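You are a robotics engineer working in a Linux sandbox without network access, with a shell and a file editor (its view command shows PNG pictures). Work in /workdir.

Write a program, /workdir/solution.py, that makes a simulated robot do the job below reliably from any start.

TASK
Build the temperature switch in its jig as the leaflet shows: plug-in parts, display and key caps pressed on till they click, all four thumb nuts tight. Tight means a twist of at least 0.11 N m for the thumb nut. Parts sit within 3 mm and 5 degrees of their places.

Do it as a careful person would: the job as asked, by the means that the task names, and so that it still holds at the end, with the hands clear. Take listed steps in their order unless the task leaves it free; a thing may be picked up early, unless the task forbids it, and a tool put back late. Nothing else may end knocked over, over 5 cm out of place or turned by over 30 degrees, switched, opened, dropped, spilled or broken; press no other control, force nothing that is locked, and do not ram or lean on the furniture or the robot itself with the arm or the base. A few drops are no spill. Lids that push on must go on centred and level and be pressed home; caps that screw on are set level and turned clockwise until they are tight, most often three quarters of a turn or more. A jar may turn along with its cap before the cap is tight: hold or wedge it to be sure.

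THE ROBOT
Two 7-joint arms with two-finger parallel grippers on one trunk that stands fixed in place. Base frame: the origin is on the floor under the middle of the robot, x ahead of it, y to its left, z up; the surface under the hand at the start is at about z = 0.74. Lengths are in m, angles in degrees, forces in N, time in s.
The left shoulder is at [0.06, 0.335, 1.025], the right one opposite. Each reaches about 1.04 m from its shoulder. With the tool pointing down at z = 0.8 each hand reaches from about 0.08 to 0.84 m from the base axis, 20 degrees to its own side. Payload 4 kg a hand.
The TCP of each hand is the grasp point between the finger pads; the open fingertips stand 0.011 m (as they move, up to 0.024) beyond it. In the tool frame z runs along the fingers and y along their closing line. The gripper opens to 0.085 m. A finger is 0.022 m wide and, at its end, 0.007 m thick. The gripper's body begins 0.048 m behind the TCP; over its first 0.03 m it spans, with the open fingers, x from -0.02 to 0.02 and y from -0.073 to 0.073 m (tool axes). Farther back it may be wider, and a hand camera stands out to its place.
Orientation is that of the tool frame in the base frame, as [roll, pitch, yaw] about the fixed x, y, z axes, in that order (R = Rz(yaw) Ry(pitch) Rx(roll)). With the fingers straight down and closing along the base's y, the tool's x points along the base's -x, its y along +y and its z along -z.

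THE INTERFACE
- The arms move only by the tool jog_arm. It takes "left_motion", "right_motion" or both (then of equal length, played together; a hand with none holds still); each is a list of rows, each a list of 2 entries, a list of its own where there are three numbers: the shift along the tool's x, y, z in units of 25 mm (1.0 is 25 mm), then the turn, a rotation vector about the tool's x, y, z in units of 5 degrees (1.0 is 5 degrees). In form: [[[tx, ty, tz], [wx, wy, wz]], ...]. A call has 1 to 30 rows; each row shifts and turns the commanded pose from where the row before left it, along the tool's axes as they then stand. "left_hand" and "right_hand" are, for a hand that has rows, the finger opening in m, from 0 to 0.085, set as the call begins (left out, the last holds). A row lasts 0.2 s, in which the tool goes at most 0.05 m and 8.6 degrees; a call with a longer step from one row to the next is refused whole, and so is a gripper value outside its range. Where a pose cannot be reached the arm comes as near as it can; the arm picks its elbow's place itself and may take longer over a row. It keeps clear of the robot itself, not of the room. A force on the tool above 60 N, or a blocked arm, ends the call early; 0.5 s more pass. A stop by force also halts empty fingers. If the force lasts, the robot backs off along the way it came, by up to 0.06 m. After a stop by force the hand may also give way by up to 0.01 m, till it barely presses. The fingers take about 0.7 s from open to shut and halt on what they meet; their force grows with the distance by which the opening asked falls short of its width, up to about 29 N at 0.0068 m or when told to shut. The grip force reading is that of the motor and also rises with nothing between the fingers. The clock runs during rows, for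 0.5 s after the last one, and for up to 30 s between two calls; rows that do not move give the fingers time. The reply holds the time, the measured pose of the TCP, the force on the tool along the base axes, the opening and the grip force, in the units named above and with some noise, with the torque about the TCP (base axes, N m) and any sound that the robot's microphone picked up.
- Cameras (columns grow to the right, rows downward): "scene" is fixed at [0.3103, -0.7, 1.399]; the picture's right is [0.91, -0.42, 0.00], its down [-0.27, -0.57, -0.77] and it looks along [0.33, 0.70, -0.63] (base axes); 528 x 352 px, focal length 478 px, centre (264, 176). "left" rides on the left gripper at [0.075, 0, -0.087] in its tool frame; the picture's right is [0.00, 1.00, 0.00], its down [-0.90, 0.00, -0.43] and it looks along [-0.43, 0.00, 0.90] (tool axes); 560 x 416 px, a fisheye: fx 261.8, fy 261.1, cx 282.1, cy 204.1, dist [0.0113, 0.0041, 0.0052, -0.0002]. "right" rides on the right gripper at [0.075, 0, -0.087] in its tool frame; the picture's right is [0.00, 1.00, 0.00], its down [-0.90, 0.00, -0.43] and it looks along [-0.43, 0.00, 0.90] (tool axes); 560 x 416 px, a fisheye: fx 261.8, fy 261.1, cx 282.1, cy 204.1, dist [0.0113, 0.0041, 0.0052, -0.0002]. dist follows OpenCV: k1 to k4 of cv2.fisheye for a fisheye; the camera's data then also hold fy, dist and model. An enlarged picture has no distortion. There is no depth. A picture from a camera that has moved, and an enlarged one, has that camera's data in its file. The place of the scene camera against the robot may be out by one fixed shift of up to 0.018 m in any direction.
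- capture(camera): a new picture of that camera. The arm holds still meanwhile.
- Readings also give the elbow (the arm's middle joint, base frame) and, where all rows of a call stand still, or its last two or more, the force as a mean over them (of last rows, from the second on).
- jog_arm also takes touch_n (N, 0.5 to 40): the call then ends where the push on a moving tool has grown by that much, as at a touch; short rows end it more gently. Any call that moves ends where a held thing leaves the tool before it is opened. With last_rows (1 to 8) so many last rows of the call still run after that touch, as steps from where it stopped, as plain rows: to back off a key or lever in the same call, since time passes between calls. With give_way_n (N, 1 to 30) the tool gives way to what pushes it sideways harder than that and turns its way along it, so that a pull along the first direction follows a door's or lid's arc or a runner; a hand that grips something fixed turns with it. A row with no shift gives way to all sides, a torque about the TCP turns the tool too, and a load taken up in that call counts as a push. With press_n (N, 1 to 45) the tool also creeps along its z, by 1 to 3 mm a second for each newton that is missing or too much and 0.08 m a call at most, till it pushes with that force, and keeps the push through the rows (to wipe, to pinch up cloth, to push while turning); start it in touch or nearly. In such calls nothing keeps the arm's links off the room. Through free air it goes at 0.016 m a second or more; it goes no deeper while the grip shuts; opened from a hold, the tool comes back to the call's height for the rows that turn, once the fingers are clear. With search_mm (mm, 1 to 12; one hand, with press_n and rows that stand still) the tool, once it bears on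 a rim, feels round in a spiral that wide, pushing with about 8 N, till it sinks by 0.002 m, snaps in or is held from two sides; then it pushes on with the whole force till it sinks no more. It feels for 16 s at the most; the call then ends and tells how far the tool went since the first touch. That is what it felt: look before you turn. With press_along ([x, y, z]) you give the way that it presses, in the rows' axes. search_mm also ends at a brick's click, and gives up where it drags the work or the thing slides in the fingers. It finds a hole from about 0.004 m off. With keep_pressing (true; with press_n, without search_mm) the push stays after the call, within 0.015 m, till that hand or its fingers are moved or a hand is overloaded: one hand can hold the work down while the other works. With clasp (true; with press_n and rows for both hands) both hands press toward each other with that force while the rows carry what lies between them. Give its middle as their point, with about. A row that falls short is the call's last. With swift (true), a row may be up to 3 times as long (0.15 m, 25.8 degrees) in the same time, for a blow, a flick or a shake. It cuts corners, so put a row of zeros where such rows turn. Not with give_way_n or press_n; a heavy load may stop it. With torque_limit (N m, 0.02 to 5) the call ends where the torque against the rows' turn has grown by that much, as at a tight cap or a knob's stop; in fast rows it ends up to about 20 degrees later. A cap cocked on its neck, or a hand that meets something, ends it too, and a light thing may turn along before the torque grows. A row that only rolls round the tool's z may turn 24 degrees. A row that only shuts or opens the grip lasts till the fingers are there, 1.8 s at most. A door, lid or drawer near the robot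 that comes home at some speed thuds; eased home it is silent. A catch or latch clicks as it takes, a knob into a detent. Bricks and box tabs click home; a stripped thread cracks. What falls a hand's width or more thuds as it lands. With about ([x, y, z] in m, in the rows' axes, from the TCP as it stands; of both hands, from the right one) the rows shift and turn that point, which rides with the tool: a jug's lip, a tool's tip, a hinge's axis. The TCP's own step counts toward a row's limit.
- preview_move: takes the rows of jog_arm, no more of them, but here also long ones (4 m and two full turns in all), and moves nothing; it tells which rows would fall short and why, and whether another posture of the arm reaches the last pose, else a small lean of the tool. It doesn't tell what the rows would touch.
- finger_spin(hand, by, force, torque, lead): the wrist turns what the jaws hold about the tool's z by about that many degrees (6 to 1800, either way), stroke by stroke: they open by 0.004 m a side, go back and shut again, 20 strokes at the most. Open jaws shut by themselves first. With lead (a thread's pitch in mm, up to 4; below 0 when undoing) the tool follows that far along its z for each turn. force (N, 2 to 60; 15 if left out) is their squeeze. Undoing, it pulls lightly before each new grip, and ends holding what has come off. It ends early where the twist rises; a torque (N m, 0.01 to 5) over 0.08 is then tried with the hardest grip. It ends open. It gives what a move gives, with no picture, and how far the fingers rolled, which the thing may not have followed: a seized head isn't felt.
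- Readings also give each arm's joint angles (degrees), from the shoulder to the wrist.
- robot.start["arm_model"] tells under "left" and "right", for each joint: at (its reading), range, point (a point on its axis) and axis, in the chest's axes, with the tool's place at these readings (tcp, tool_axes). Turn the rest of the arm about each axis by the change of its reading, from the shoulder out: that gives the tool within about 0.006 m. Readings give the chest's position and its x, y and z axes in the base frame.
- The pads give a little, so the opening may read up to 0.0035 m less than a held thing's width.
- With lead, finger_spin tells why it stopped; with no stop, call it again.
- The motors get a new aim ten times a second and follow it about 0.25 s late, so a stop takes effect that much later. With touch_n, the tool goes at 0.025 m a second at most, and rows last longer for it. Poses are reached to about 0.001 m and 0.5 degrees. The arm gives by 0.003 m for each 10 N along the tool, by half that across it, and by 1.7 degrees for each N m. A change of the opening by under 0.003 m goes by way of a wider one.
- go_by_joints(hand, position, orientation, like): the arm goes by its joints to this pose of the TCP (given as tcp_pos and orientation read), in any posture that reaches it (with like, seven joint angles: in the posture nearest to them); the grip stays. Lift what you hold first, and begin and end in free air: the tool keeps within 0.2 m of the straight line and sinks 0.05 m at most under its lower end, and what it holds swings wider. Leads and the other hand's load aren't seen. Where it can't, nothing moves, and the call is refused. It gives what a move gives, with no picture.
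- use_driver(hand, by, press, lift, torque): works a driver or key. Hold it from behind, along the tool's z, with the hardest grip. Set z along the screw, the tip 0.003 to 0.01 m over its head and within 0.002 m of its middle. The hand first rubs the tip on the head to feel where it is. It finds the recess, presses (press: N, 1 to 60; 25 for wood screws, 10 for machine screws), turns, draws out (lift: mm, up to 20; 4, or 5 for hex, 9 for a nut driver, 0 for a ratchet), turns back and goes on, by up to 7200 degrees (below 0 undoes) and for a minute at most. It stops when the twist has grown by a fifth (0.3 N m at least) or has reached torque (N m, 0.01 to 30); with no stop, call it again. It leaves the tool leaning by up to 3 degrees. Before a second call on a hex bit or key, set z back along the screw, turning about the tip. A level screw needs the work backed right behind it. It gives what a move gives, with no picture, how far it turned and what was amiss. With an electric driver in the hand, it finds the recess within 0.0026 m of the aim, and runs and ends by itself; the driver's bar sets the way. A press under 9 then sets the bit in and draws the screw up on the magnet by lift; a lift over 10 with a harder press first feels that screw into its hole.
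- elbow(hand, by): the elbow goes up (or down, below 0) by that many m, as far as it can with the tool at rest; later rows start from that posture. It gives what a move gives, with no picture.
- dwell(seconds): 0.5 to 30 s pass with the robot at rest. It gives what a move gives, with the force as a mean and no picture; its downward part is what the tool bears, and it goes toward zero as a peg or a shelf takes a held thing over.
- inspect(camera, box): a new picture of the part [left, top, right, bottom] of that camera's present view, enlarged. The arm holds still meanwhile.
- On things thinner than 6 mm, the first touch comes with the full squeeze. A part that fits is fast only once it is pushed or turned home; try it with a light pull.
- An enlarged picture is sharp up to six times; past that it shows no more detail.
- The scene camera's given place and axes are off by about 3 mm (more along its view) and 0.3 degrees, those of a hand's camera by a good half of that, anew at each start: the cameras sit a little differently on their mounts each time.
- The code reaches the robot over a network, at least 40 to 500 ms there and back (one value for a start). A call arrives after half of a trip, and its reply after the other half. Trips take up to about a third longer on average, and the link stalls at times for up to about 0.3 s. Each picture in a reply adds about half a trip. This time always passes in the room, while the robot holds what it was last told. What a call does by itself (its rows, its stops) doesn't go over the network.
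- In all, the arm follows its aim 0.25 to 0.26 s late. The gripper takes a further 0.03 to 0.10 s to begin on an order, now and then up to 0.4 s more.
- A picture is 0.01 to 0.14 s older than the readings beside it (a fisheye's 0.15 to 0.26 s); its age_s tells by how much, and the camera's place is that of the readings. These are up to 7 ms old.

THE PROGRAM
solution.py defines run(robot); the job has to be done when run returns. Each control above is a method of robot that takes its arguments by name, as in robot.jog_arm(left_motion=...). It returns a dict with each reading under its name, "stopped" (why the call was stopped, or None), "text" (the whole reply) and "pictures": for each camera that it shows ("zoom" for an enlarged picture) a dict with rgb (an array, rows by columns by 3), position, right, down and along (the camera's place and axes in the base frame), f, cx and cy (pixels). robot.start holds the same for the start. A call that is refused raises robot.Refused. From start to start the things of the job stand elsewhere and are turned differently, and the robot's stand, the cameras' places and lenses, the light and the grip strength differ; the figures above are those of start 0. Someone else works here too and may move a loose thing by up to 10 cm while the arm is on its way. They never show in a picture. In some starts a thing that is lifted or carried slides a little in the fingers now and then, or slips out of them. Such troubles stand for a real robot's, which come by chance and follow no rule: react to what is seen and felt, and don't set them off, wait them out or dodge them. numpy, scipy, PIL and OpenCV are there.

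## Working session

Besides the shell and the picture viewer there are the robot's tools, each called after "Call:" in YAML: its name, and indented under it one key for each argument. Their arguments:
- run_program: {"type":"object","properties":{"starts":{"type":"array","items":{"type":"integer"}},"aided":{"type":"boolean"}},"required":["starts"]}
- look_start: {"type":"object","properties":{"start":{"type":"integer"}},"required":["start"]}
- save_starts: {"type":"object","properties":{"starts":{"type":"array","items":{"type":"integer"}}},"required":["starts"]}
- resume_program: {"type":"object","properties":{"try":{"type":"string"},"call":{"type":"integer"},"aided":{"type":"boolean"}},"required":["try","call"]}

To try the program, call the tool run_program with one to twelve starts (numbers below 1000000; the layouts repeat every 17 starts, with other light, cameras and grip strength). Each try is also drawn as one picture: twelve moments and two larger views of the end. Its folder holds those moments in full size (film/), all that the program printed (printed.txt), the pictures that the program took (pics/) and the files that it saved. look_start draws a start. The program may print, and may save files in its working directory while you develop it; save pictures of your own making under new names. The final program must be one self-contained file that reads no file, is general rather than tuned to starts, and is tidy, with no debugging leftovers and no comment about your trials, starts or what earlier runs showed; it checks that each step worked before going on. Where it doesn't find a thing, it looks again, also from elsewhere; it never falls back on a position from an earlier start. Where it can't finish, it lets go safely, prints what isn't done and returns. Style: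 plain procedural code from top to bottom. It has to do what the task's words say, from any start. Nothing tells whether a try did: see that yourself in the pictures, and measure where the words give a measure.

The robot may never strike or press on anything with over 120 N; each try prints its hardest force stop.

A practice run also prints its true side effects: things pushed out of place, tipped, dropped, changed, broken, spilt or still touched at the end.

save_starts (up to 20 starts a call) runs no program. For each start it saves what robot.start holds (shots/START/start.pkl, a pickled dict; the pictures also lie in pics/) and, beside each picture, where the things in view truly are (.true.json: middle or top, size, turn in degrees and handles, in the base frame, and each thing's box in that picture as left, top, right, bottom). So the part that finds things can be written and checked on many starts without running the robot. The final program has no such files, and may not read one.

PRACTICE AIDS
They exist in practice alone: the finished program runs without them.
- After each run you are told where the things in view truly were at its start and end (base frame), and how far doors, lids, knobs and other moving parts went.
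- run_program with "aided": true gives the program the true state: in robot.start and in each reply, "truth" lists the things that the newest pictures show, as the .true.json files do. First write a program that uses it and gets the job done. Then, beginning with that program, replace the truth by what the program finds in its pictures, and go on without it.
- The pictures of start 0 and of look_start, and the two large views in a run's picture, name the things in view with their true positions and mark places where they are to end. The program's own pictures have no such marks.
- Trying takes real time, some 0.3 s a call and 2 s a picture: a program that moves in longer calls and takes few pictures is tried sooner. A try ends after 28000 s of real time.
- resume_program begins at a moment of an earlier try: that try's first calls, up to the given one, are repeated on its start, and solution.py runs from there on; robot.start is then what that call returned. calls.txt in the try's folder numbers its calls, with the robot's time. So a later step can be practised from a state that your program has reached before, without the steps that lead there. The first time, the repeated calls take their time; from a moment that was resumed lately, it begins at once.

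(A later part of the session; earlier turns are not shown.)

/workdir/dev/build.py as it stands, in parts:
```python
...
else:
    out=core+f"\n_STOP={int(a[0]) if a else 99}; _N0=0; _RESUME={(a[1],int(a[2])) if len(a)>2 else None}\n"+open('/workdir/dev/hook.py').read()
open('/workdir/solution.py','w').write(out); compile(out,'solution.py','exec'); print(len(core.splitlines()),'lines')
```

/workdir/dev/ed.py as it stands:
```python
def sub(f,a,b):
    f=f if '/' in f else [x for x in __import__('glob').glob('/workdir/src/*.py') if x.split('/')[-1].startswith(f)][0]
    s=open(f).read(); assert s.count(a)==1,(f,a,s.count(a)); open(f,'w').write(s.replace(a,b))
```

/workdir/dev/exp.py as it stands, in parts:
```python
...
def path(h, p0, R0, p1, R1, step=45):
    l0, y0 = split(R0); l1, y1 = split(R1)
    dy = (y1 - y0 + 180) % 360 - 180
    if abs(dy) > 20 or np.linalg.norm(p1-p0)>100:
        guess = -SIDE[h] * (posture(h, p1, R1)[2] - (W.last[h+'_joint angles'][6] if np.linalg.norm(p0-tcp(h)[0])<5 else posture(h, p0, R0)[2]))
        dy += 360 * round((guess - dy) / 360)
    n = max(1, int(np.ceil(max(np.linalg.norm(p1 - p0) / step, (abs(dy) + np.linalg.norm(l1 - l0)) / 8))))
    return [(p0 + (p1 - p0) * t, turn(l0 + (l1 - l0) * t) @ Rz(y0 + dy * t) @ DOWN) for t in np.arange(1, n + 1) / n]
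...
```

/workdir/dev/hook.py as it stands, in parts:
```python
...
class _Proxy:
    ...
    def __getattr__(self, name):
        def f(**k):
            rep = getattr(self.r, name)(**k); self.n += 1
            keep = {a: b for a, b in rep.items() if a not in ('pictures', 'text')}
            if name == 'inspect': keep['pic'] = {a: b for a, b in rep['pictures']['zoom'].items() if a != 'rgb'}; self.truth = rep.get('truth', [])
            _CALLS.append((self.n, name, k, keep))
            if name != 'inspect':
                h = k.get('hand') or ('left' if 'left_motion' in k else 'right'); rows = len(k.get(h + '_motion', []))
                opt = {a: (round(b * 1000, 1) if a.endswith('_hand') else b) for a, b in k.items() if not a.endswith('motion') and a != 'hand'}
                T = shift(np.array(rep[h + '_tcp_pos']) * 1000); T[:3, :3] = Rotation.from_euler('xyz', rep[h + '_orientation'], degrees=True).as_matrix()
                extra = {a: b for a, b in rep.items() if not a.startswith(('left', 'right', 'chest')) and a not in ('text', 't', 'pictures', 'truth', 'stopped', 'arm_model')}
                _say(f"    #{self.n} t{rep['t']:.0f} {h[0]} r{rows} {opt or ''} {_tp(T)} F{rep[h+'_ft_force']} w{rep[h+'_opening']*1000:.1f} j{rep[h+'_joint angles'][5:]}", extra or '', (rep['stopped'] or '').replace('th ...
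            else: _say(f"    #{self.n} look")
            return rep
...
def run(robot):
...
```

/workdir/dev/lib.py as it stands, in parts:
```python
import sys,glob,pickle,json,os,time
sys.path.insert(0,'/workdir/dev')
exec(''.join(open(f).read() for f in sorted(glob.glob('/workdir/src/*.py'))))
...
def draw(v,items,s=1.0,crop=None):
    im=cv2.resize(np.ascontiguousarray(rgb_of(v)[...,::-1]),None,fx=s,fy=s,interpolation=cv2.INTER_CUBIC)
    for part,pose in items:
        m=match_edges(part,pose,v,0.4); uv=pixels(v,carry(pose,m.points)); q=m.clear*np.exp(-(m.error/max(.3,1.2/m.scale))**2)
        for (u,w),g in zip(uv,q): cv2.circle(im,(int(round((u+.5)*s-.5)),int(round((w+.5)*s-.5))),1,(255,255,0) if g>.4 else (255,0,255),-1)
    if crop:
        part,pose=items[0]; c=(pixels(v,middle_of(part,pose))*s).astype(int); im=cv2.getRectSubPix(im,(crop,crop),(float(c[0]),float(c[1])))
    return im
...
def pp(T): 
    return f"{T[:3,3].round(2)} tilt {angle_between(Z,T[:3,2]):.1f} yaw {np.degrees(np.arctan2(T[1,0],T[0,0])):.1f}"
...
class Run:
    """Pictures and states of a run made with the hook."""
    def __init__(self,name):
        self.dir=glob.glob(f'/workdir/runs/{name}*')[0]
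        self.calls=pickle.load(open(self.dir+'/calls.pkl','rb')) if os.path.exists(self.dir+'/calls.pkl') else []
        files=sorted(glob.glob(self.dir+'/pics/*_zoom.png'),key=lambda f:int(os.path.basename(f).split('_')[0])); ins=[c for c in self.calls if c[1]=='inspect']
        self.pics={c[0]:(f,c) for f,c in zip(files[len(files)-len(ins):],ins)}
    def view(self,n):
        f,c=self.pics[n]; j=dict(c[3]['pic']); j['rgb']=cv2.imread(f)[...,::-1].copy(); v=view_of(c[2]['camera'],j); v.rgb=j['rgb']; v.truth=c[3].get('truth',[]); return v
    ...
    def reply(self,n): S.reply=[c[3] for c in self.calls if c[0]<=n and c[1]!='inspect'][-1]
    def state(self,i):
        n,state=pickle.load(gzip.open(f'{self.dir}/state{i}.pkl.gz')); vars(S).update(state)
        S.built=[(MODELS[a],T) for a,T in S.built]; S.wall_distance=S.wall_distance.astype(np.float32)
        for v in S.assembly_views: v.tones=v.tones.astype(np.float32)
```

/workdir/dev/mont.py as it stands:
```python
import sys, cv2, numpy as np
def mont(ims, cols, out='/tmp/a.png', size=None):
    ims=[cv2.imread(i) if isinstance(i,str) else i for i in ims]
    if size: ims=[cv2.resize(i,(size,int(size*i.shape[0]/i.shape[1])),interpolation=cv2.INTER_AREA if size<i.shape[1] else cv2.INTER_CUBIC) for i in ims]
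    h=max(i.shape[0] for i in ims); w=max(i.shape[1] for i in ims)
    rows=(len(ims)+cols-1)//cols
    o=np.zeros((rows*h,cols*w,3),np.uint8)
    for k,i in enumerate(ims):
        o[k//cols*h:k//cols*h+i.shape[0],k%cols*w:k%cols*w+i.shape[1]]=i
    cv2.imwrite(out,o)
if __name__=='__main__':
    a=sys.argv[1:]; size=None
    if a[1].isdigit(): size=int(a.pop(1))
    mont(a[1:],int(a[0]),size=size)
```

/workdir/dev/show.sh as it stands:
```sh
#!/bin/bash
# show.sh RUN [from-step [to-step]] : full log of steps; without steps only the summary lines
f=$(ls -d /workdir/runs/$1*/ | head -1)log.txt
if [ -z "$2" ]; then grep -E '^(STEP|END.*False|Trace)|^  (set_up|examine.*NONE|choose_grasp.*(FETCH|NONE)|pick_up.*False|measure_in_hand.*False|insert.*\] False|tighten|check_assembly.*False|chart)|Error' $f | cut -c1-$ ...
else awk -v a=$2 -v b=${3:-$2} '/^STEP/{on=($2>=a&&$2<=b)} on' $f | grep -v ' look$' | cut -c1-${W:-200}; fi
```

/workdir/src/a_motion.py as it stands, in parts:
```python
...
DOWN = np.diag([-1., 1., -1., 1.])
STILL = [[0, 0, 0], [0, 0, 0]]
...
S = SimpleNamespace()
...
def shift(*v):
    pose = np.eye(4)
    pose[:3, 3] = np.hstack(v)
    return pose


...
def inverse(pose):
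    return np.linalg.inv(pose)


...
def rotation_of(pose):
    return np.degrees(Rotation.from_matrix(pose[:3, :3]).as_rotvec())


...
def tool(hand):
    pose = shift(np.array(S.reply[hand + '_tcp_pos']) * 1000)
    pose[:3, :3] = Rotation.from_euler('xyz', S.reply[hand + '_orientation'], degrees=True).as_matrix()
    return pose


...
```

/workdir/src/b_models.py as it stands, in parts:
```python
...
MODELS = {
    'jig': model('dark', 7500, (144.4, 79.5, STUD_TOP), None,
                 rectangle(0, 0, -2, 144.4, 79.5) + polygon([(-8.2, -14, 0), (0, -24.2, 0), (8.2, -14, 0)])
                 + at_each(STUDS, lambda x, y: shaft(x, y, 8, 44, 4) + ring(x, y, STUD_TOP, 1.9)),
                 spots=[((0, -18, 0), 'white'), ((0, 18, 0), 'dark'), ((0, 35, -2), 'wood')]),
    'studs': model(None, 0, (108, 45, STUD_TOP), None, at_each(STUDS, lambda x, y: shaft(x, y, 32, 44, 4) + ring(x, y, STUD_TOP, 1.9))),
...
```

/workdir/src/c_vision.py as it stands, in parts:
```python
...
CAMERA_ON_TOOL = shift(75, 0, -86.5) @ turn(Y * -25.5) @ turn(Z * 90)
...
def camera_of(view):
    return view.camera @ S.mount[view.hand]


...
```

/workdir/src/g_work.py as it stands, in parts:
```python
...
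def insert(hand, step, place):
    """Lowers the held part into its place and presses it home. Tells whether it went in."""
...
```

```bash
cd /workdir; for s in 25 13 10 1; do echo == $s; W=170 dev/show.sh 017_start$s/ 2>/dev/null || true; done 2>&1 | head -0; sed -i 's#ls -d /workdir/runs/$1\*/#ls -d /workdir/runs/$1/ /workdir/runs/$1*/ 2>/dev/null | awk "{print length, \\$0}" | sort -n | cut -d" " -f2#' dev/show.sh; for s in 25 13 10 1; do echo == $s; W=150 dev/show.sh 017_start$s | grep -v chart; done
```

```text
== 25
  set_up [5.5s] [590.18 -29.96 756.5 ] tilt 0.0 yaw -90.0 {'left': [-0.48, 0.32, -0.02, 0.01, 0.0, -0.08], 'right': [0.25, -1.93, 1.32, 0.2, -0.04, -0
[0 power c41 t92] [1 connector c64 t135] [2 buzzer c88 t180] [3 fuse c115 t235] [4 relay c136 t275] [5 pillar c157 t318]
  insert [0.1s] False clicked True err [ 2.15  0.2  49.55]
  insert [0.1s] False clicked True err [ 0.95 -0.48 51.22]
  insert [0.1s] False clicked True err [ 2.61 -0.86 51.33]
  insert [0.1s] False clicked True err [ 3.45 -1.14 51.28]
  check_assembly [0.2s] pillar good False err [ 0.29  0.43 -1.75] tilt 1.3 yaw 0.0 TRUE [('board pillar', [-0.7, 0.4, 2.2], 87.0, 0)] | studs [590.83 
  insert [0.1s] False clicked False err [ 1.06  0.78 50.51]
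[6 pillar c282 t597] [7 pillar c301 t636] [8 pillar c326 t683] [9 display c346 t722] [10 green c366 t763] [11 yellow c390 t808] [12 blue c417 t864] [13 red c443 t918] [14 display c469 t969] [15 cover c495 t1016]
  choose_grasp [0.1s] left cost 29.2 FETCH up [0. 0. 1.] gap 72 [752.24 130.05 790.07] lean [-0. -8.] yaw 90.0
[16 nut c536 t1099]
  tighten [0.0s] False
  check_assembly [0.1s] nut good False NOT SEEN | studs [590.39 -29.6  756.5 ] tilt 0.0 yaw -89.6 | power board [590.24 -29.5  760.31] tilt 0.0 yaw -8
  examine [3.0s] nut -> NONE
  choose_grasp [0.1s] right cost 175.0 FETCH up [ 0.22 -0.98  0.  ] gap 24 [ 608.5  -133.52  778.15] lean [ 0.7 -0.9] yaw -140.1
  pick_up [0.0s] False 
  choose_grasp [0.1s] right cost 177.3 FETCH up [ 0.22 -0.98  0.  ] gap 24 [ 601.75 -139.42  777.71] lean [ 0.2 -0.2] yaw -139.9
  pick_up [0.0s] False 
  choose_grasp [0.1s] right cost 177.6 FETCH up [-0.06  1.    0.  ] gap 24 [ 615.61 -127.82  777.75] lean [ 0.3 -0.4] yaw -140.1
  pick_up [0.0s] False 
  choose_grasp [0.2s] right cost 177.8 FETCH up [-0.2  -0.98  0.  ] gap 24 [ 605.65 -135.99  779.68] lean [ 11.1 -13.4] yaw -140.3
  tighten [0.0s] False
  check_assembly [0.1s] nut good False NOT SEEN | studs [590.57 -29.95 756.5 ] tilt 0.0 yaw -90.1 | power board [590.24 -29.5  760.31] tilt 0.0 yaw -8
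  examine [3.0s] nut -> NONE
  pick_up [0.0s] False 
  tighten [0.0s] False
  check_assembly [0.1s] nut good False err [2.45 0.5  0.88] tilt 3.3 yaw 0.0 | studs [590.17 -29.78 756.5 ] tilt 0.0 yaw -90.5 | power board [590.24 -
  tighten [0.4s] False
  check_assembly [0.1s] nut good False err [ 1.79  1.49 -5.72] tilt 9.2 yaw -0.4 | studs [590.22 -29.43 756.5 ] tilt 0.0 yaw -90.2 | power board [590.
  choose_grasp [0.2s] right cost 457.5 FETCH up [-0. -1.  0.] gap 24 [ 623.11 -142.68  768.6 ] lean [ 29.6 -15.1] yaw -117.1
  pick_up [0.0s] False 
END 16 nut False

== 13
  set_up [5.5s] [590.53  19.65 756.2 ] tilt 0.0 yaw -90.1 {'left': [1.05, -2.28, 4.37, -0.15, -0.12, 0.13], 'right': [-0.04, 0.91, 1.22, 0.1, 0.18, 0.
[0 power c41 t89] [1 connector c66 t133] [2 buzzer c88 t183] [3 fuse c112 t228]
  choose_grasp [0.3s] left cost 58.3 FETCH up [0. 0. 1.] gap 28 [821.65 256.65 771.46] lean [  8.2 -13.7] yaw -149.1
[4 relay c151 t307] [5 pillar c171 t347] [6 pillar c197 t393] [7 pillar c223 t444] [8 pillar c248 t490]
  examine [0.7s] pillar -> NONE
  examine [0.7s] pillar -> NONE
  examine [0.7s] pillar -> NONE
  examine [0.7s] pillar -> NONE
[9 display c321 t622] [10 green c341 t660] [11 yellow c361 t703] [12 blue c382 t750] [13 red c402 t791]
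  choose_grasp [0.9s] left cost 26.6 FETCH up [0. 0. 1.] gap 20 [735.38  69.19 777.2 ] lean [ 0.2 -8. ] yaw -178.4
[14 display c442 t881] [15 cover c461 t920] [16 nut c488 t974]
  tighten [0.1s] True
  check_assembly [0.1s] nut good False err [ 0.04 -0.03 -2.24] tilt 1.6 yaw -0.0 | studs [590.41  19.63 756.2 ] tilt 0.0 yaw -89.9 | power board [591.
  tighten [0.0s] True
  check_assembly [0.1s] nut good False err [ 0.06 -0.26 -2.49] tilt 1.4 yaw -0.0 | studs [590.3   19.94 756.2 ] tilt 0.0 yaw -89.9 | power board [591.
  tighten [0.0s] True
  check_assembly [0.1s] nut good False err [-0.03 -0.12 -2.52] tilt 1.7 yaw 0.0 | studs [590.63  19.53 756.2 ] tilt 0.0 yaw -89.8 | power board [591.6
  tighten [0.0s] True
[17 nut c582 t1342]
  tighten [0.0s] False
  check_assembly [0.1s] nut good False NOT SEEN | studs [590.97  19.96 756.2 ] tilt 0.0 yaw -89.5 | power board [591.65  19.46 760.59] tilt 0.0 yaw -9
  examine [2.9s] nut -> NONE
  choose_grasp [0.1s] right cost 138.7 FETCH up [ 0.  0. -1.] gap 24 [566.72 106.78 778.  ] lean [40.  -0.3] yaw -90.4
  pick_up [0.0s] False 
  choose_grasp [0.1s] right cost 156.0 FETCH up [ 0. -0.  1.] gap 24 [566.66 107.11 778.01] lean [39.5 -0.4] yaw 89.5
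  pick_up [0.0s] False 
  choose_grasp [0.2s] left cost 155.8 FETCH up [-0. -0. -1.] gap 24 [567.19 135.54 778.36] lean [-40.2   0.3] yaw -90.4
  pick_up [0.0s] False 
  choose_grasp [0.2s] right cost 152.3 FETCH up [ 0. -0.  1.] gap 24 [566.73 107.17 778.13] lean [39.3 -0.1] yaw -90.2
  choose_grasp [1.0s] right cost 25.3 FETCH up [0. 0. 1.] gap 24 [574.59 -94.93 778.19] lean [-1.2  7. ] yaw -173.1
  tighten [0.0s] False
  check_assembly [0.1s] nut good False NOT SEEN | studs [590.92  19.92 756.2 ] tilt 0.0 yaw -89.5 | power board [591.65  19.46 760.59] tilt 0.0 yaw -9
  examine [3.6s] nut -> NONE
  choose_grasp [1.1s] right cost 25.2 FETCH up [0. 0. 1.] gap 24 [584.34 -99.94 776.78] lean [-2.6  8.4] yaw -161.0
  choose_grasp [0.2s] right cost 105.1 FETCH up [ 0. -0. -1.] gap 24 [558.72 115.29 778.25] lean [-25.4 -32. ] yaw -38.5
  tighten [0.3s] False
  check_assembly [0.1s] nut good False NOT SEEN | studs [591.01  19.87 756.2 ] tilt 0.0 yaw -89.5 | power board [591.65  19.46 760.59] tilt 0.0 yaw -9
END 17 nut False

== 10
  set_up [5.5s] [590.55 -80.48 756.4 ] tilt 0.0 yaw -90.1 {'left': [-0.87, -1.01, 2.91, -0.32, 0.2, -0.05], 'right': [1.24, -0.26, -1.07, -0.09, -0.17
[0 power c41 t80] [1 connector c67 t119] [2 buzzer c86 t149]
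  check_assembly [0.1s] buzzer good False err [1.11 2.35 0.71] tilt 5.4 yaw 0.0 TRUE [('power board', [-1.0, 11.7, -5.3], -90.0, 0), ('buzzer', [-1.0,
  insert [0.0s] False clicked True err [ 1.96  1.05 38.8 ]
[3 fuse c147 t257] [4 relay c173 t299] [5 pillar c199 t348] [6 pillar c226 t397] [7 pillar c250 t437] [8 pillar c274 t478] [9 display c297 t517] [10 green c319 t554] [11 yellow c343 t598]
  choose_grasp [0.9s] right cost 202.9 FETCH up [-0.5  -0.87 -0.  ] gap 20 [ 566.71 -248.    776.44] lean [-35.1 -24.8] yaw -55.4
  choose_grasp [0.1s] right cost 55.7 FETCH up [0. 0. 1.] gap 20 [ 677.08 -177.18  776.7 ] lean [39.3 -8.9] yaw 77.2
[12 blue c402 t716] [13 red c428 t757] [14 display c455 t808] [15 cover c482 t852]
  choose_grasp [0.1s] left cost 29.8 FETCH up [0. 0. 1.] gap 72 [752.34  82.7  792.73] lean [-8. -8.] yaw 90.5
[16 nut c523 t928]
  tighten [0.0s] False
  check_assembly [0.1s] nut good False NOT SEEN | studs [590.69 -80.26 756.4 ] tilt 0.0 yaw -90.1 | power board [590.38 -81.59 760.45] tilt 0.0 yaw -9
  examine [3.0s] nut -> NONE
  tighten [0.0s] False
  check_assembly [0.1s] nut good False NOT SEEN | studs [591.   -80.51 756.4 ] tilt 0.0 yaw -90.1 | power board [590.38 -81.59 760.45] tilt 0.0 yaw -9
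  examine [3.0s] nut -> NONE
  choose_grasp [0.1s] right cost 123.0 FETCH up [ 0.  0. -1.] gap 24 [ 595.25 -175.61  777.58] lean [-27.8 -29.7] yaw -43.2
  pick_up [0.0s] False 
  choose_grasp [0.1s] right cost 115.8 FETCH up [-0.  0.  1.] gap 24 [ 595.69 -175.9   778.37] lean [-26.7 -28.3] yaw 136.7
  pick_up [0.0s] False 
  choose_grasp [0.1s] right cost 141.0 FETCH up [-0. -0.  1.] gap 24 [ 595.74 -176.03  778.51] lean [-26.7 -28.3] yaw -43.4
  pick_up [0.0s] False 
  choose_grasp [0.2s] right cost 143.4 FETCH up [-0. -0.  1.] gap 24 [ 595.56 -175.84  778.56] lean [-26.7 -28.2] yaw 136.5
  pick_up [0.0s] False 
  choose_grasp [0.1s] right cost 180.1 FETCH up [-0.07 -1.    0.  ] gap 24 [ 810.53 -404.46  768.37] lean [  0.1 -16.4] yaw -179.7
  choose_grasp [0.1s] left cost 67.3 FETCH up [-0. -0.  1.] gap 24 [ 665.68 -149.67  777.34] lean [ 19.4 -34.2] yaw 29.6
  pick_up [0.0s] False 
  examine [0.5s] nut -> NONE
  examine [5.4s] nut -> NONE
  choose_grasp [0.1s] right cost 167.1 FETCH up [-0. -0.  1.] gap 24 [ 595.62 -175.69  778.93] lean [-26.9 -28.2] yaw -43.7
  pick_up [0.0s] False 
  choose_grasp [0.2s] right cost 171.6 FETCH up [ 0. -0.  1.] gap 24 [ 595.73 -175.67  778.91] lean [-26.8 -28.6] yaw 136.8
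  pick_up [0.0s] False 
END 16 nut False

== 1
  set_up [5.9s] [590.4  70.6 756.4] tilt 0.0 yaw -90.1 {'left': [-1.69, 0.56, 0.23, 0.14, 0.08, -0.09], 'right': [-0.98, 0.77, 0.81, 0.13, -0.07, 0.2]
[0 power c42 t95] [1 connector c62 t136] [2 buzzer c87 t181]
  check_assembly [0.1s] buzzer good False err [-0.49 -1.45  0.07] tilt 5.9 yaw -0.1 TRUE [('power board', [-0.1, 10.4, -5.0], -90.0, 0), ('buzzer', [-
[3 fuse c132 t260] [4 relay c151 t296] [5 pillar c174 t345]
  choose_grasp [1.0s] left cost 27.3 FETCH up [0. 0. 1.] gap 19 [761.67  77.15 778.2 ] lean [ -9.6 -12.8] yaw 143.1
[6 pillar c209 t423] [7 pillar c231 t466]
  choose_grasp [1.0s] right cost 25.2 FETCH up [0. 0. 1.] gap 19 [ 593.41 -193.36  778.82] lean [-0. -0.] yaw -125.1
[8 pillar c264 t542] [9 display c284 t584] [10 green c304 t625]
  insert [0.0s] False clicked False err [ 0.07  0.17 13.92]
  check_assembly [0.1s] green cap good False err [-1.67  0.21  0.76] tilt 0.4 yaw -0.0 TRUE [('key cap', [-1.0, -1.3, 1.1], 120.0, 0)] | studs [590.18
  check_assembly [0.1s] green cap good False err [-3.1  -1.81  1.2 ] tilt 7.6 yaw 0.1 TRUE [('key cap', [-7.0, -2.9, -7.1], 161.0, 23)] | studs [590.1
  choose_grasp [0.9s] right cost 28.5 FETCH up [0. 0. 1.] gap 20 [565.13  37.82 810.65] lean [  0.1 -13.4] yaw -79.3
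  check_assembly [0.1s] green cap good False err [-1.77  0.19 -1.54] tilt 2.5 yaw 0.0 | studs [590.47  71.17 756.4 ] tilt 0.0 yaw -89.9 | power board 
  choose_grasp [0.1s] left cost 307.0 FETCH up [0. 0. 1.] gap 20 [585.86  50.73 801.19] lean [-43.1  30.4] yaw -125.1
  pick_up [0.0s] False 
  choose_grasp [0.1s] right cost 145.3 FETCH up [0. 0. 1.] gap 20 [581.4    8.15 808.06] lean [41.   9.1] yaw 102.6
  pick_up [0.1s] False 
  choose_grasp [0.1s] left cost 187.9 FETCH up [-0.  0.  1.] gap 20 [502.9   28.16 776.67] lean [ 23.  -34.5] yaw 33.7
  pick_up [0.0s] False 
  examine [1.0s] green cap -> NONE
  check_assembly [0.1s] green cap good False err [-2.35 -3.66 -1.47] tilt 2.0 yaw -0.0 | studs [590.64  70.88 756.4 ] tilt 0.0 yaw -89.9 | power board
END 10 green cap False
```

```bash
cd /workdir && W=215 dev/show.sh 017_start25 5 | head -48
```

```text
STEP 5 pillar call 157 t 318.7
    #158 t324 l r18  [ 431.5  399.7 1018.9] lean [-0.  -0.2] yaw 89.7 F[0.1, -0.4, 0.0] w85.3 j[70.1, 92.3]  
    #159 t328 r r14 {'right_hand': 85.0} [ 607.4 -145.7  860.7] lean [-0.1  0.1] yaw -90.1 F[0.6, -0.6, -0.1] w85.2 j[64.0, 57.9]  
    #161 t331 r r10 {'right_hand': 85.0} [507.6 -55.7 861.6] lean [-0.1  0.1] yaw -90.1 F[-0.1, -0.2, 0.6] w85.2 j[57.6, 43.6]  
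  identify [0.2s] ['pillar'] 2v at [536.53 -59.12 770.5 ] -> pillar 0.72 [537.25 -58.93 772.06] tilt 178.8 yaw 163.2
  examine [0.3s] pillar -> pillar [537.15 -58.97 750.5 ] tilt 0.0 yaw 120.4 TRUE [('board pillar', [-0.2, -0.0, 0.5], -138.0, 0)]
  choose_grasp [0.0s] right cost 1.1 direct gap 18 [537.15 -58.97 786.92] lean [0. 0.] yaw -104.6
    #163 t334 r r10 {'right_hand': 18.0} [537.  -58.6 810.7] lean [-0.   0.2] yaw -104.5 F[0.0, 0.2, 0.3] w18.6 j[53.4, 32.9]  
    #165 t337 r r8 {'touch_n': 4} [537.7 -59.4 786. ] lean [-0.  -0.1] yaw -104.6 F[-0.3, -0.1, 0.5] w18.6 j[49.8, 32.2]  
    #166 t339 r r3 {'right_hand': 0.0} [537.6 -59.3 786.1] lean [ 0.1 -0.1] yaw -104.6 F[-0.3, 0.8, -0.1] w9.3 j[49.8, 32.2]  
    #167 t340 r r4  [537.5 -58.4 792.5] lean [ 0.1 -0.1] yaw -104.6 F[-0.3, -0.2, -0.1] w9.3 j[50.5, 32.3]  
  pick_up [0.0s] True [ 0.35 -0.02 35.78] tilt 180.0 yaw 0.0
    #168 t346 r r25  [610.9 -80.6 847. ] lean [-0.1  0.1] yaw 135.2 F[-0.1, -0.8, -0.6] w9.3 j[64.5, -63.4]  
  measure_in_hand [0.1s] True [ 1.84 -1.24 33.95] tilt 179.8 yaw 0.0 agree 0.88 TRUE [('board pillar', [-2.1, 0.1, -1.1], 102.0, 0)]
  insert [0.1s] False clicked True err [ 2.15  0.2  49.55]
  choose_spot [0.3s] [ 658.92 -142.06  784.44] lean [ 0.1 -0.2] yaw -150.0 rise 0.0
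    #170 t352 r r18  [ 659.1 -141.9  795.7] lean [ 0.2 -0.1] yaw -150.3 F[0.0, -0.6, 0.1] w9.3 j[61.3, 8.8]  
    #171 t354 r r14 {'touch_n': 2} [ 658.7 -141.9  786. ] lean [ 0.1 -0.2] yaw -150.2 F[-0.2, -0.6, 0.4] w9.3 j[60.2, 8.8] {'stopped in row 10 (right hand)': "the force on the tool changed by as much as was asked; t
    #172 t356 r r2 {'right_hand': 17.3} [ 658.7 -141.9  786. ] lean [ 0.1 -0. ] yaw -150.2 F[-0.4, -0.4, 0.4] w17.6 j[60.2, 8.8]  
    #173 t358 r r8  [ 658.5 -142.5  841.1] lean [ 0.2 -0.1] yaw -150.2 F[0.4, 0.2, 0.1] w17.6 j[66.6, 9.1]  
    #174 t362 r r15 {'right_hand': 85.0} [ 730.  -225.1  862.6] lean [ 0.2 -0.2] yaw -90.1 F[-0.7, -0.3, 0.1] w85.5 j[80.3, 74.7]  
    #176 t366 r r9 {'right_hand': 85.0} [ 630.3 -135.5  862.6] lean [-0.1  0.1] yaw -89.7 F[-0.7, 0.4, 0.6] w85.5 j[67.1, 61.4]  
  identify [0.3s] ['pillar'] 2v at [ 659.79 -139.85  763.06] -> pillar 0.69 [ 659.16 -142.33  750.11] tilt 1.3 yaw -34.7
  examine [0.3s] pillar -> pillar [ 659.21 -141.95  750.5 ] tilt 0.0 yaw -85.8 TRUE [('board pillar', [-0.2, -0.0, 0.5], 177.0, 0)]
  choose_grasp [0.0s] right cost 0.9 direct gap 18 [ 659.21 -141.95  786.92] lean [-0.  0.] yaw -145.8
    #178 t370 r r15 {'right_hand': 18.0} [ 659.2 -142.   810.2] lean [-0.1  0.1] yaw -145.8 F[0.5, 0.2, -0.2] w18.5 j[63.4, 13.7]  
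    #180 t373 r r8 {'touch_n': 4} [ 659.1 -141.7  786.8] lean [-0.1  0.1] yaw -145.8 F[-0.2, 0.6, 0.5] w18.5 j[60.7, 13.6]  
    #181 t375 r r3 {'right_hand': 0.0} [ 659.2 -141.7  786.9] lean [-0.1  0.1] yaw -145.8 F[-0.4, -0.4, -0.7] w9.9 j[60.7, 13.6]  
    #182 t376 r r4  [ 659.1 -141.5  792.3] lean [-0.1  0.1] yaw -145.8 F[0.7, -0.5, 1.0] w9.9 j[61.3, 13.6]  
  pick_up [0.0s] True [-0.03  0.   36.76] tilt 180.0 yaw 0.0
    #183 t381 r r20  [609.8 -81.8 849.8] lean [ 0.1 -0.2] yaw 135.3 F[-0.6, 0.4, 0.3] w9.9 j[64.2, -62.2]  
  measure_in_hand [0.1s] True [ 1.35 -1.36 35.08] tilt 179.9 yaw 0.0 agree 0.84 TRUE [('board pillar', [-1.8, -0.3, -0.7], 99.0, 0)]
  insert [0.1s] False clicked True err [ 0.95 -0.48 51.22]
  choose_spot [0.2s] [ 659.56 -141.82  785.59] lean [-0.   0.1] yaw -150.0 rise 0.0
    #185 t386 r r18  [ 659.1 -141.7  796.5] lean [-0.1  0. ] yaw -150.3 F[0.3, 0.5, 0.0] w9.9 j[61.8, 9.6]  
    #186 t389 r r14 {'touch_n': 2} [ 659.4 -141.9  786.9] lean [-0.1 -0. ] yaw -150.3 F[-0.2, 0.3, -0.4] w9.9 j[60.6, 9.5] {'stopped in row 9 (right hand)': "the force on the tool changed by as much as was asked; th
    #187 t390 r r2 {'right_hand': 17.9} [ 659.5 -141.9  786.9] lean [-0.1 -0.1] yaw -149.8 F[-0.7, -0.2, -0.3] w18.2 j[60.6, 9.9]  
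    #188 t393 r r8  [ 659.6 -141.9  842.6] lean [-0.1 -0.1] yaw -149.8 F[0.2, 0.7, -0.4] w18.2 j[67.2, 10.2]  
    #189 t396 r r14 {'right_hand': 85.0} [ 729.4 -223.9  863. ] lean [-0.   0.2] yaw -89.7 F[0.3, 0.4, -0.2] w84.8 j[80.9, 75.5]  
    #191 t400 r r9 {'right_hand': 85.0} [ 632.1 -134.6  861.9] lean [-0.   0.2] yaw -89.7 F[0.5, -0.6, 0.5] w84.8 j[67.2, 62.4]  
  identify [0.2s] ['pillar'] 2v at [ 659.9  -140.1   762.81] -> pillar 0.70 [ 659.41 -142.24  771.71] tilt 179.1 yaw -46.3
  examine [0.3s] pillar -> pillar [ 659.36 -142.26  750.5 ] tilt 0.0 yaw -89.1 TRUE [('board pillar', [-0.4, 0.3, 0.5], 173.0, 0)]
  choose_grasp [0.0s] right cost 0.9 direct gap 18 [ 659.36 -142.26  786.92] lean [-0. -0.] yaw -149.1
    #193 t404 r r16 {'right_hand': 18.0} [ 659.2 -142.8  810.8] lean [-0.   0.2] yaw -149.1 F[-0.3, 0.4, -0.3] w17.4 j[63.6, 11.7]  
    #195 t407 r r8 {'touch_n': 4} [ 658.  -141.9  786.1] lean [-0.   0.2] yaw -149.1 F[0.0, -0.3, 0.5] w17.4 j[60.7, 11.6]  
    #196 t409 r r3  [ 658.5 -142.6  785.8] lean [ 0.1 -0.2] yaw -149.1 F[-0.6, 0.9, 0.4] w17.4 j[59.9, 11.6]  
    #197 t410 r r3  [ 659.5 -142.6  786.1] lean [ 0.2 -0.3] yaw -149.1 F[-0.1, -0.1, 0.4] w17.4 j[59.9, 11.6]  
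    #198 t412 r r3 {'right_hand': 0.0} [ 659.5 -142.6  786.2] lean [ 0.2 -0.3] yaw -149.1 F[0.5, -0.3, 0.2] w10.2 j[59.9, 11.6]  
```

```bash
cd /workdir && python3 - <<'EOF'
import sys; sys.path.insert(0,'dev')
from ed import sub
sub('dev/hook.py',"if not a.startswith(('left', 'right', 'chest'))","if not a.startswith(('left', 'right', 'chest', 'stopped'))")
EOF
sed -i "s#| grep -v ' look\$' |#| grep -v ' look\$' | sed -E \"s/\\\\{'stopped in[^}]*touch[^}]*\\\\}//; s/'stopped in row [^}]*(\\\\}|'heard)/\\\\1/; s/ j\\\\[[^]]*\\\\]//\" |#" dev/show.sh; cat > /tmp/q.py <<'EOF'
import sys; sys.path.insert(0,'/workdir/dev')
from lib import *
R=Run('017_start25'); R.state(5); ims=[]; P=MODELS['pillar']
for n,h in((169,[1.84,-1.24,33.95]),(184,[1.35,-1.36,35.08])):
    R.reply(n); v=R.view(n); T=tool('right')
    ims+=[draw(v,[(P,T@shift(h)@DOWN)],.8),draw(v,[(P,T@shift(0,0,36.5)@DOWN)],.8)]
    print(pp(inverse(T)@camera_of(v)), pp(inverse(T)@v.camera))
mont(ims,4)
EOF
python3 /tmp/q.py; grep -h measure_in runs/017_start*/log.txt | cut -c1-150 | awk 'NR%2==0' | head -60
```

```text
[ 76.77  -0.1  -84.38] tilt 25.3 yaw 90.3 [ 75.59  -0.36 -86.4 ] tilt 25.5 yaw 90.4
[ 76.78  -0.71 -84.44] tilt 25.3 yaw 90.0 [ 75.6   -0.97 -86.47] tilt 25.5 yaw 90.1
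  measure_in_hand [0.0s] True [-0.14  0.04 31.76] tilt 179.9 yaw 0.0 agree 0.72 TRUE [('output connector', [0.2, 0.2, 1.2], 90.0, 0)]
  measure_in_hand [0.0s] True [-0.28 -0.02 31.56] tilt 180.0 yaw 0.0 agree 0.68 TRUE [('buzzer', [-0.5, -1.2, 1.5], -119.0, 0)]
  measure_in_hand [0.0s] True [-0.41 -0.05 31.84] tilt 179.9 yaw 0.0 agree 0.67 TRUE [('plug-in relay', [-0.4, -0.3, 0.7], -90.0, 0)]
  measure_in_hand [0.0s] True [-0.42  0.05 36.17] tilt 179.9 yaw -180.0 agree 0.77 TRUE [('board pillar', [0.4, -0.3, 0.6], -125.0, 0)]
  measure_in_hand [0.0s] True [-0.17 -0.04 35.26] tilt 180.0 yaw -180.0 agree 0.72 TRUE [('board pillar', [-0.1, -0.9, 0.8], -169.0, 1)]
  measure_in_hand [0.0s] True [-0.39  0.03 26.17] tilt 180.0 yaw 180.0 agree 0.73 TRUE [('key cap', [-0.0, -0.5, 1.4], 110.0, 0)]
  measure_in_hand [0.0s] True [-0.51 -0.01 27.03] tilt 180.0 yaw -180.0 agree 0.79 TRUE [('key cap', [0.3, -0.1, 1.6], 149.0, 1)]
  measure_in_hand [0.0s] True [ 0.23  0.04 27.15] tilt 180.0 yaw -180.0 agree 0.78 TRUE [('key cap', [-0.3, -0.4, 0.6], 112.0, 0)]
  measure_in_hand [0.0s] True [-0.02 -0.09 30.68] tilt 179.9 yaw 0.0 agree 0.57 TRUE [('output connector', [0.1, 1.2, 0.6], 90.0, 0)]
  measure_in_hand [0.0s] True [-1.18  0.05 30.82] tilt 180.0 yaw -180.0 agree 0.69 TRUE [('buzzer', [-0.2, 0.9, 0.9], 69.0, 0)]
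  measure_in_hand [0.0s] True [-0.82 -0.04 31.81] tilt 179.9 yaw 180.0 agree 0.65 TRUE [('plug-in relay', [-0.6, -0.3, 1.2], -91.0, 0)]
  measure_in_hand [0.0s] True [-0.21 -0.12 36.46] tilt 179.9 yaw 180.0 agree 0.85 TRUE [('board pillar', [-0.0, 0.7, 1.4], 67.0, 1)]
  measure_in_hand [0.1s] True [ 0.65  0.9  35.44] tilt 179.9 yaw -180.0 agree 0.86 TRUE [('board pillar', [-0.9, -0.2, 0.4], 153.0, 0)]
  measure_in_hand [0.0s] True [-0.51  0.02 27.61] tilt 180.0 yaw -180.0 agree 0.73 TRUE [('key cap', [-0.5, 0.0, 1.1], 43.0, 0)]
  measure_in_hand [0.0s] True [-0.27  0.08 28.51] tilt 180.0 yaw 180.0 agree 0.63 TRUE [('key cap', [0.5, 1.0, 0.7], -145.0, 0)]
  measure_in_hand [0.0s] True [-0.72  0.17 29.84] tilt 179.9 yaw 180.0 agree 0.76 TRUE [('display module', [0.1, 0.7, 1.1], 89.0, 0)]
  measure_in_hand [0.3s] True [-0.58  0.89 43.62] tilt 179.8 yaw 179.8 agree 0.83 TRUE [('case cover', [-0.3, 0.2, 1.0], -90.0, 0)]
  measure_in_hand [0.1s] True [-7.25 -0.44 40.3 ] tilt 173.1 yaw 0.0 agree 0.72
  measure_in_hand [0.1s] True [-0.06 -0.87 34.31] tilt 177.8 yaw 0.0 agree 0.79 TRUE [('output connector', [-0.3, -1.4, 4.3], 90.0, 0)]
  measure_in_hand [0.0s] True [-0.37 -0.09 32.49] tilt 180.0 yaw 0.0 agree 0.81 TRUE [('blade fuse', [0.1, 0.8, 1.3], -90.0, 0)]
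  measure_in_hand [0.1s] True [ 0.1  -0.9  35.51] tilt 179.5 yaw 0.0 agree 0.78 TRUE [('board pillar', [-1.8, 0.5, 0.6], 96.0, 0)]
  measure_in_hand [0.0s] True [-0.25  0.11 36.56] tilt 180.0 yaw -180.0 agree 0.56 TRUE [('board pillar', [-0.2, -0.2, 1.3], -149.0, 0)]
  measure_in_hand [0.0s] True [-0.04 -0.63 19.05] tilt 179.3 yaw -0.2 agree 0.8 TRUE [('display board', [-0.5, 0.4, 4.8], -90.0, 1)]
  measure_in_hand [0.0s] True [ 0.27  0.05 26.38] tilt 180.0 yaw -180.0 agree 0.8 TRUE [('key cap', [-0.4, -0.3, 0.5], -90.0, 0)]
  measure_in_hand [0.0s] True [-0.41  0.02 27.6 ] tilt 180.0 yaw 180.0 agree 0.72 TRUE [('key cap', [0.3, -0.4, 0.7], 50.0, 0)]
  measure_in_hand [0.0s] True [ 0.2  -0.48 43.69] tilt 179.6 yaw -0.0 agree 0.79 TRUE [('case cover', [-0.3, 0.8, 1.2], -90.0, 0)]
  measure_in_hand [0.0s] True [ 0.59  0.06 30.57] tilt 180.0 yaw 180.0 agree 0.52
  measure_in_hand [0.0s] True [ 0.6   0.06 30.26] tilt 179.9 yaw 180.0 agree 0.62
  measure_in_hand [0.0s] True [-1.   -0.06 30.43] tilt 180.0 yaw -180.0 agree 0.54
  measure_in_hand [0.0s] True [ 0.21 -0.14 18.77] tilt 179.9 yaw 0.0 agree 0.88 TRUE [('power board', [0.3, 0.6, 3.2], -90.0, 0)]
  measure_in_hand [0.1s] True [-1.98  0.01 36.87] tilt 177.7 yaw 0.0 agree 0.84 TRUE [('buzzer', [-0.3, -2.9, 6.7], -136.0, 1)]
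  measure_in_hand [0.0s] True [-0.27 -0.01 31.74] tilt 180.0 yaw 0.0 agree 0.69 TRUE [('plug-in relay', [0.4, 0.4, 1.1], -90.0, 0)]
  measure_in_hand [0.1s] True [ 1.35 -1.36 35.08] tilt 179.9 yaw 0.0 agree 0.84 TRUE [('board pillar', [-1.8, -0.3, -0.7], 99.0, 0)]
  measure_in_hand [0.1s] True [ 3.08 -0.82 33.43] tilt 179.0 yaw 0.0 agree 0.83 TRUE [('board pillar', [-2.2, 1.3, -2.8], 94.0, 1)]
  measure_in_hand [0.1s] True [ 1.73 -0.82 33.68] tilt 179.9 yaw 0.0 agree 0.83 TRUE [('board pillar', [-1.4, 0.9, -1.0], -87.0, 0)]
  measure_in_hand [0.0s] True [ 0.28  0.09 36.19] tilt 179.9 yaw 180.0 agree 0.86 TRUE [('board pillar', [-0.1, 0.5, 1.2], -66.0, 0)]
  measure_in_hand [0.0s] True [ 0.17  0.08 37.09] tilt 180.0 yaw 180.0 agree 0.73 TRUE [('board pillar', [0.1, 0.0, 0.5], 40.0, 1)]
  measure_in_hand [0.0s] True [ 0.47  0.02 27.4 ] tilt 180.0 yaw 0.0 agree 0.7 TRUE [('key cap', [-0.2, 0.8, 0.8], -3.0, 3)]
  measure_in_hand [0.0s] True [ 0.3   0.01 28.04] tilt 180.0 yaw -180.0 agree 0.69 TRUE [('key cap', [0.3, -0.6, 0.8], -104.0, 1)]
  measure_in_hand [0.0s] True [-0.31  0.09 30.14] tilt 179.8 yaw 180.0 agree 0.8 TRUE [('display module', [0.2, 0.8, 0.7], 90.0, 0)]
  measure_in_hand [0.0s] True [ 0.21  0.09 43.35] tilt 179.7 yaw 0.0 agree 0.81 TRUE [('case cover', [0.3, 0.2, 0.9], -90.0, 0)]
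  measure_in_hand [0.1s] True [-7.57 -0.98 38.57] tilt 172.7 yaw 0.0 agree 0.76
  measure_in_hand [0.0s] True [-0.67 -0.05 31.55] tilt 180.0 yaw 0.0 agree 0.51
```

View /tmp/a.png

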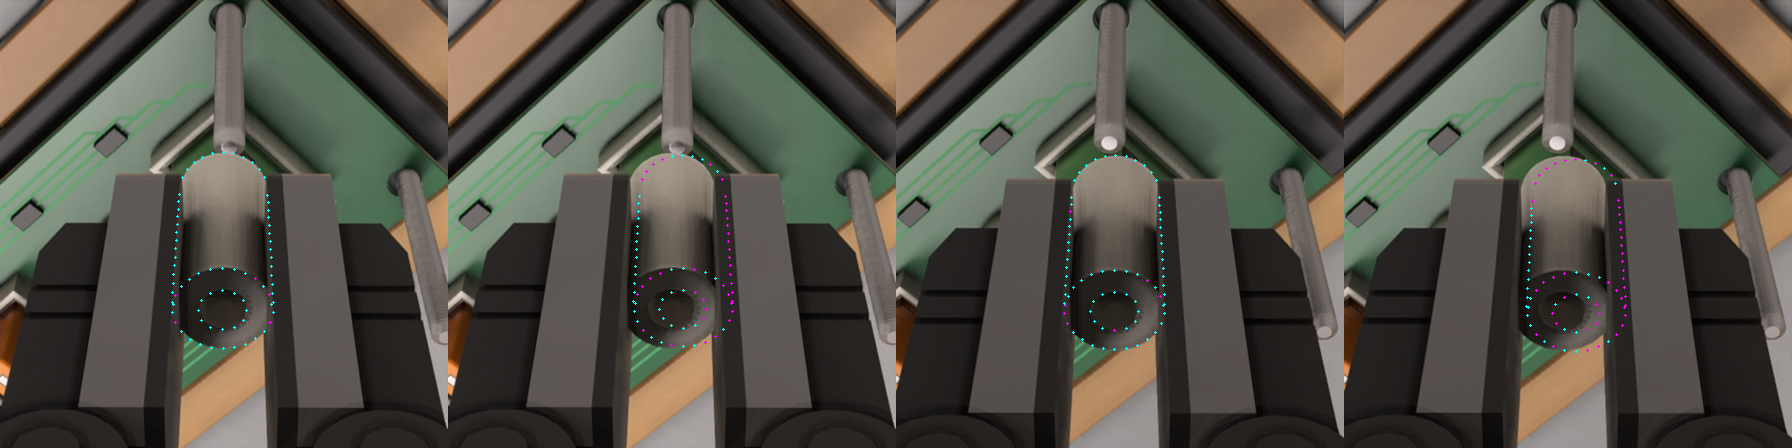

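```bash
cd /workdir && cat > /tmp/q.py <<'EOF'
import sys; sys.path.insert(0,'/workdir/dev')
from lib import *
for run in('017_start25','017_start13','017_start10','017_start1/'):
    R=Run(run.rstrip('/')+('' if not run.endswith('/') else '/')); E={'left':[],'right':[]}; last=None; ages=[]
    for c in R.calls:
        if c[1]!='inspect': S.reply=c[3]; last=c; continue
        h=c[2]['camera']; j=c[3]['pic']; cam=shift(np.array(j['position'])*1000); cam[:3,:3]=Rotation.from_matrix(np.array([j['right'],j['down'],j['along']]).T).as_matrix()
        rel=inverse(tool(h))@cam; rows=last[2].get(h+'_motion',[]); still=sum(r==STILL for r in rows)
        E[h].append([*rel[:3,3],still]); ages.append(j.get('age_s',0))
    for h in E:
        e=np.array(E[h]); 
        for st in (3,4):
            x=e[e[:,3]==st,:3]; d=np.linalg.norm(x-np.median(e[:,:3],0),axis=1); print(run,h,st,len(x),np.median(x,0),x.std(0),np.percentile(d,[50,80,95,100]))
    print('age',np.percentile(ages,[0,50,100]))
print({k:v for k,v in j.items()})
print(last[3])
EOF
python3 /tmp/q.py
```

```text
017_start25 left 3 42 [ 75.22  -0.05 -86.57] [0.15 0.17 0.19] [0.28 0.37 0.47 0.55]
017_start25 left 4 41 [ 75.1   -0.17 -86.6 ] [0.17 0.17 0.17] [0.24 0.35 0.5  0.56]
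017_start25 right 3 64 [ 75.26   0.41 -86.33] [0.37 0.44 0.19] [0.55 0.84 1.21 1.65]
017_start25 right 4 105 [ 75.1    0.67 -86.3 ] [0.27 0.26 0.17] [0.29 0.43 0.86 1.33]
age [0.18 0.2  0.26]
017_start13 left 3 49 [ 75.25  -0.1  -86.26] [0.2  0.16 0.2 ] [0.29 0.42 0.5  0.95]
017_start13 left 4 90 [ 75.2   -0.13 -86.33] [0.17 0.19 0.2 ] [0.31 0.4  0.49 0.87]
017_start13 right 3 60 [ 75.     0.75 -85.96] [0.53 0.27 0.15] [0.33 0.88 1.27 1.56]
017_start13 right 4 75 [ 75.     0.9  -85.87] [0.29 0.34 0.19] [0.27 0.4  0.94 1.97]
age [0.16 0.18 0.2 ]
017_start10 left 3 47 [ 75.15  -0.03 -86.47] [0.18 0.15 0.16] [0.28 0.35 0.39 0.41]
017_start10 left 4 33 [ 75.15   0.   -86.5 ] [0.16 0.2  0.17] [0.29 0.36 0.47 0.53]
017_start10 right 3 68 [ 74.75   0.51 -86.23] [0.46 0.29 0.19] [0.38 0.77 1.24 1.98]
017_start10 right 4 123 [ 74.6    0.53 -86.2 ] [0.23 0.17 0.15] [0.24 0.35 0.46 1.38]
age [0.18 0.21 0.23]Traceback (most recent call last):
  File "/tmp/q.py", line 13, in <module>
    x=e[e[:,3]==st,:3]; d=np.linalg.norm(x-np.median(e[:,:3],0),axis=1); print(run,h,st,len(x),np.median(x,0),x.std(0),np.percentile(d,[50,80,95,100]))
        ~^^^^^
IndexError: too many indices for array: array is 1-dimensional, but 2 were indexed
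```

```bash
cd /workdir && python3 - <<'EOF'
import sys; sys.path.insert(0,'dev')
from ed import sub
sub('dev/lib.py',"self.dir=glob.glob(f'/workdir/runs/{name}*')[0]","self.dir=min(glob.glob(f'/workdir/runs/{name}*'),key=len)")
EOF
cat > /tmp/q.py <<'EOF'
import sys; sys.path.insert(0,'/workdir/dev')
from lib import *
for run in('017_start25','017_start13','017_start10','017_start1'):
    R=Run(run); E={'left':[],'right':[]}
    for c in R.calls:
        if c[1]!='inspect': S.reply=c[3]; last=c; continue
        h=c[2]['camera']; j=c[3]['pic']; cam=shift(np.array(j['position'])*1000); cam[:3,:3]=Rotation.from_matrix(np.array([j['right'],j['down'],j['along']]).T).as_matrix()
        E[h].append((tool(h),cam))
    for h in E:
        A=np.vstack([np.hstack([T[:3,:3],np.eye(3)]) for T,c in E[h]]); b=np.hstack([c[:3,3]-T[:3,3] for T,c in E[h]])
        x=np.linalg.lstsq(A,b,rcond=None)[0]; r=(A@x-b).reshape(-1,3)
        rot=np.array([rotation_of(inverse(T@CAMERA_ON_TOOL)@c) for T,c in E[h]])
        print(run,h,'tool',x[:3],'base',x[3:],'res',r.std(0),np.percentile(np.linalg.norm(r,axis=1),[50,95,100]),'rot',rot.mean(0),rot.std(0))
print({k:v for k,v in j.items()})
print({k:v for k,v in last[3].items() if k!='truth'})
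EOF
python3 /tmp/q.py
```

```text
017_start25 left tool [ 75.14  -0.04 -86.95] base [ 0.07 -0.02 -0.36] res [0.17 0.17 0.18] [0.26 0.48 0.54] rot [0.03 0.01 0.06] [0.03 0.03 0.04]
017_start25 right tool [ 75.06  -0.01 -87.49] base [ 0.68  0.05 -1.18] res [0.17 0.17 0.18] [0.26 0.46 0.6 ] rot [-0.01 -0.04  0.03] [0.03 0.04 0.04]
017_start13 left tool [ 75.18  -0.03 -87.54] base [ 0.09 -0.03 -1.25] res [0.18 0.17 0.2 ] [0.29 0.48 0.86] rot [ 0.02 -0.04  0.04] [0.03 0.03 0.04]
017_start13 right tool [ 75.12  -0.07 -87.23] base [ 0.98 -0.13 -1.34] res [0.17 0.15 0.18] [0.25 0.44 0.66] rot [ 0.01 -0.    0.06] [0.03 0.03 0.03]
017_start10 left tool [ 75.     0.05 -87.03] base [ 0.09 -0.16 -0.55] res [0.16 0.16 0.16] [0.27 0.41 0.53] rot [ 0.07 -0.03  0.01] [0.04 0.03 0.03]
017_start10 right tool [ 75.15   0.   -87.34] base [ 0.53 -0.54 -1.14] res [0.16 0.16 0.16] [0.24 0.44 0.54] rot [-0.04  0.01  0.03] [0.04 0.03 0.03]
017_start1 left tool [ 75.06   0.03 -87.23] base [ 0.14  0.09 -0.88] res [0.16 0.15 0.16] [0.24 0.43 0.47] rot [ 0.04 -0.   -0.11] [0.03 0.04 0.04]
017_start1 right tool [ 75.15  -0.1  -87.46] base [ 0.45  0.75 -1.6 ] res [0.14 0.14 0.19] [0.24 0.43 0.55] rot [-0.01  0.1  -0.08] [0.04 0.03 0.03]
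{'position': array([0.56, 0.15, 0.95]), 'right': array([ 1., -0.,  0.]), 'down': array([-0.  , -0.9 ,  0.43]), 'along': array([ 0.  , -0.43, -0.9 ]), 'f': 604.2, 'cx': 165.3, 'cy': 289.3, 'age_s': 0.257}
{'stopped': None, 't': 1153.8, 'left_tcp_pos': [0.4293, 0.3995, 1.0214], 'left_orientation': [180.0, 0.1, -89.8], 'left_ft_force': [0.3, 0.2, -0.3], 'left_torque': [-0.02, 0.0, 0.01], 'left_opening': 0.0848, 'left_grip_force': 0.0, 'left_joint angles': [-21.1, 11.6, -12.6, 98.6, 2.8, 70.1, 97.6], 'left_elbow': [0.1371, 0.3657, 1.4334], 'right_tcp_pos': [0.4309, -0.4001, 1.0216], 'right_orientation': [179.9, 0.0, 89.9], 'right_ft_force': [0.3, 0.3, 0.6], 'right_torque': [0.05, -0.03, -0.02], 'right_opening': 0.0851, 'right_grip_force': 0.1, 'right_joint angles': [-12.6, 11.2, -2.1, 98.6, 0.5, 70.1, 100.3], 'right_elbow': [0.1372, -0.3529, 1.4381], "right joints allow a turn about the tool's z of": [340.0, -80.0], 'chest position': [0.0001, -0.0, 1.0248], 'chest axes': [[1.0, -0.0001, 0.0], [0.0001, 1.0, 0.0], [0.0, 0.0, 1.0]]}
```

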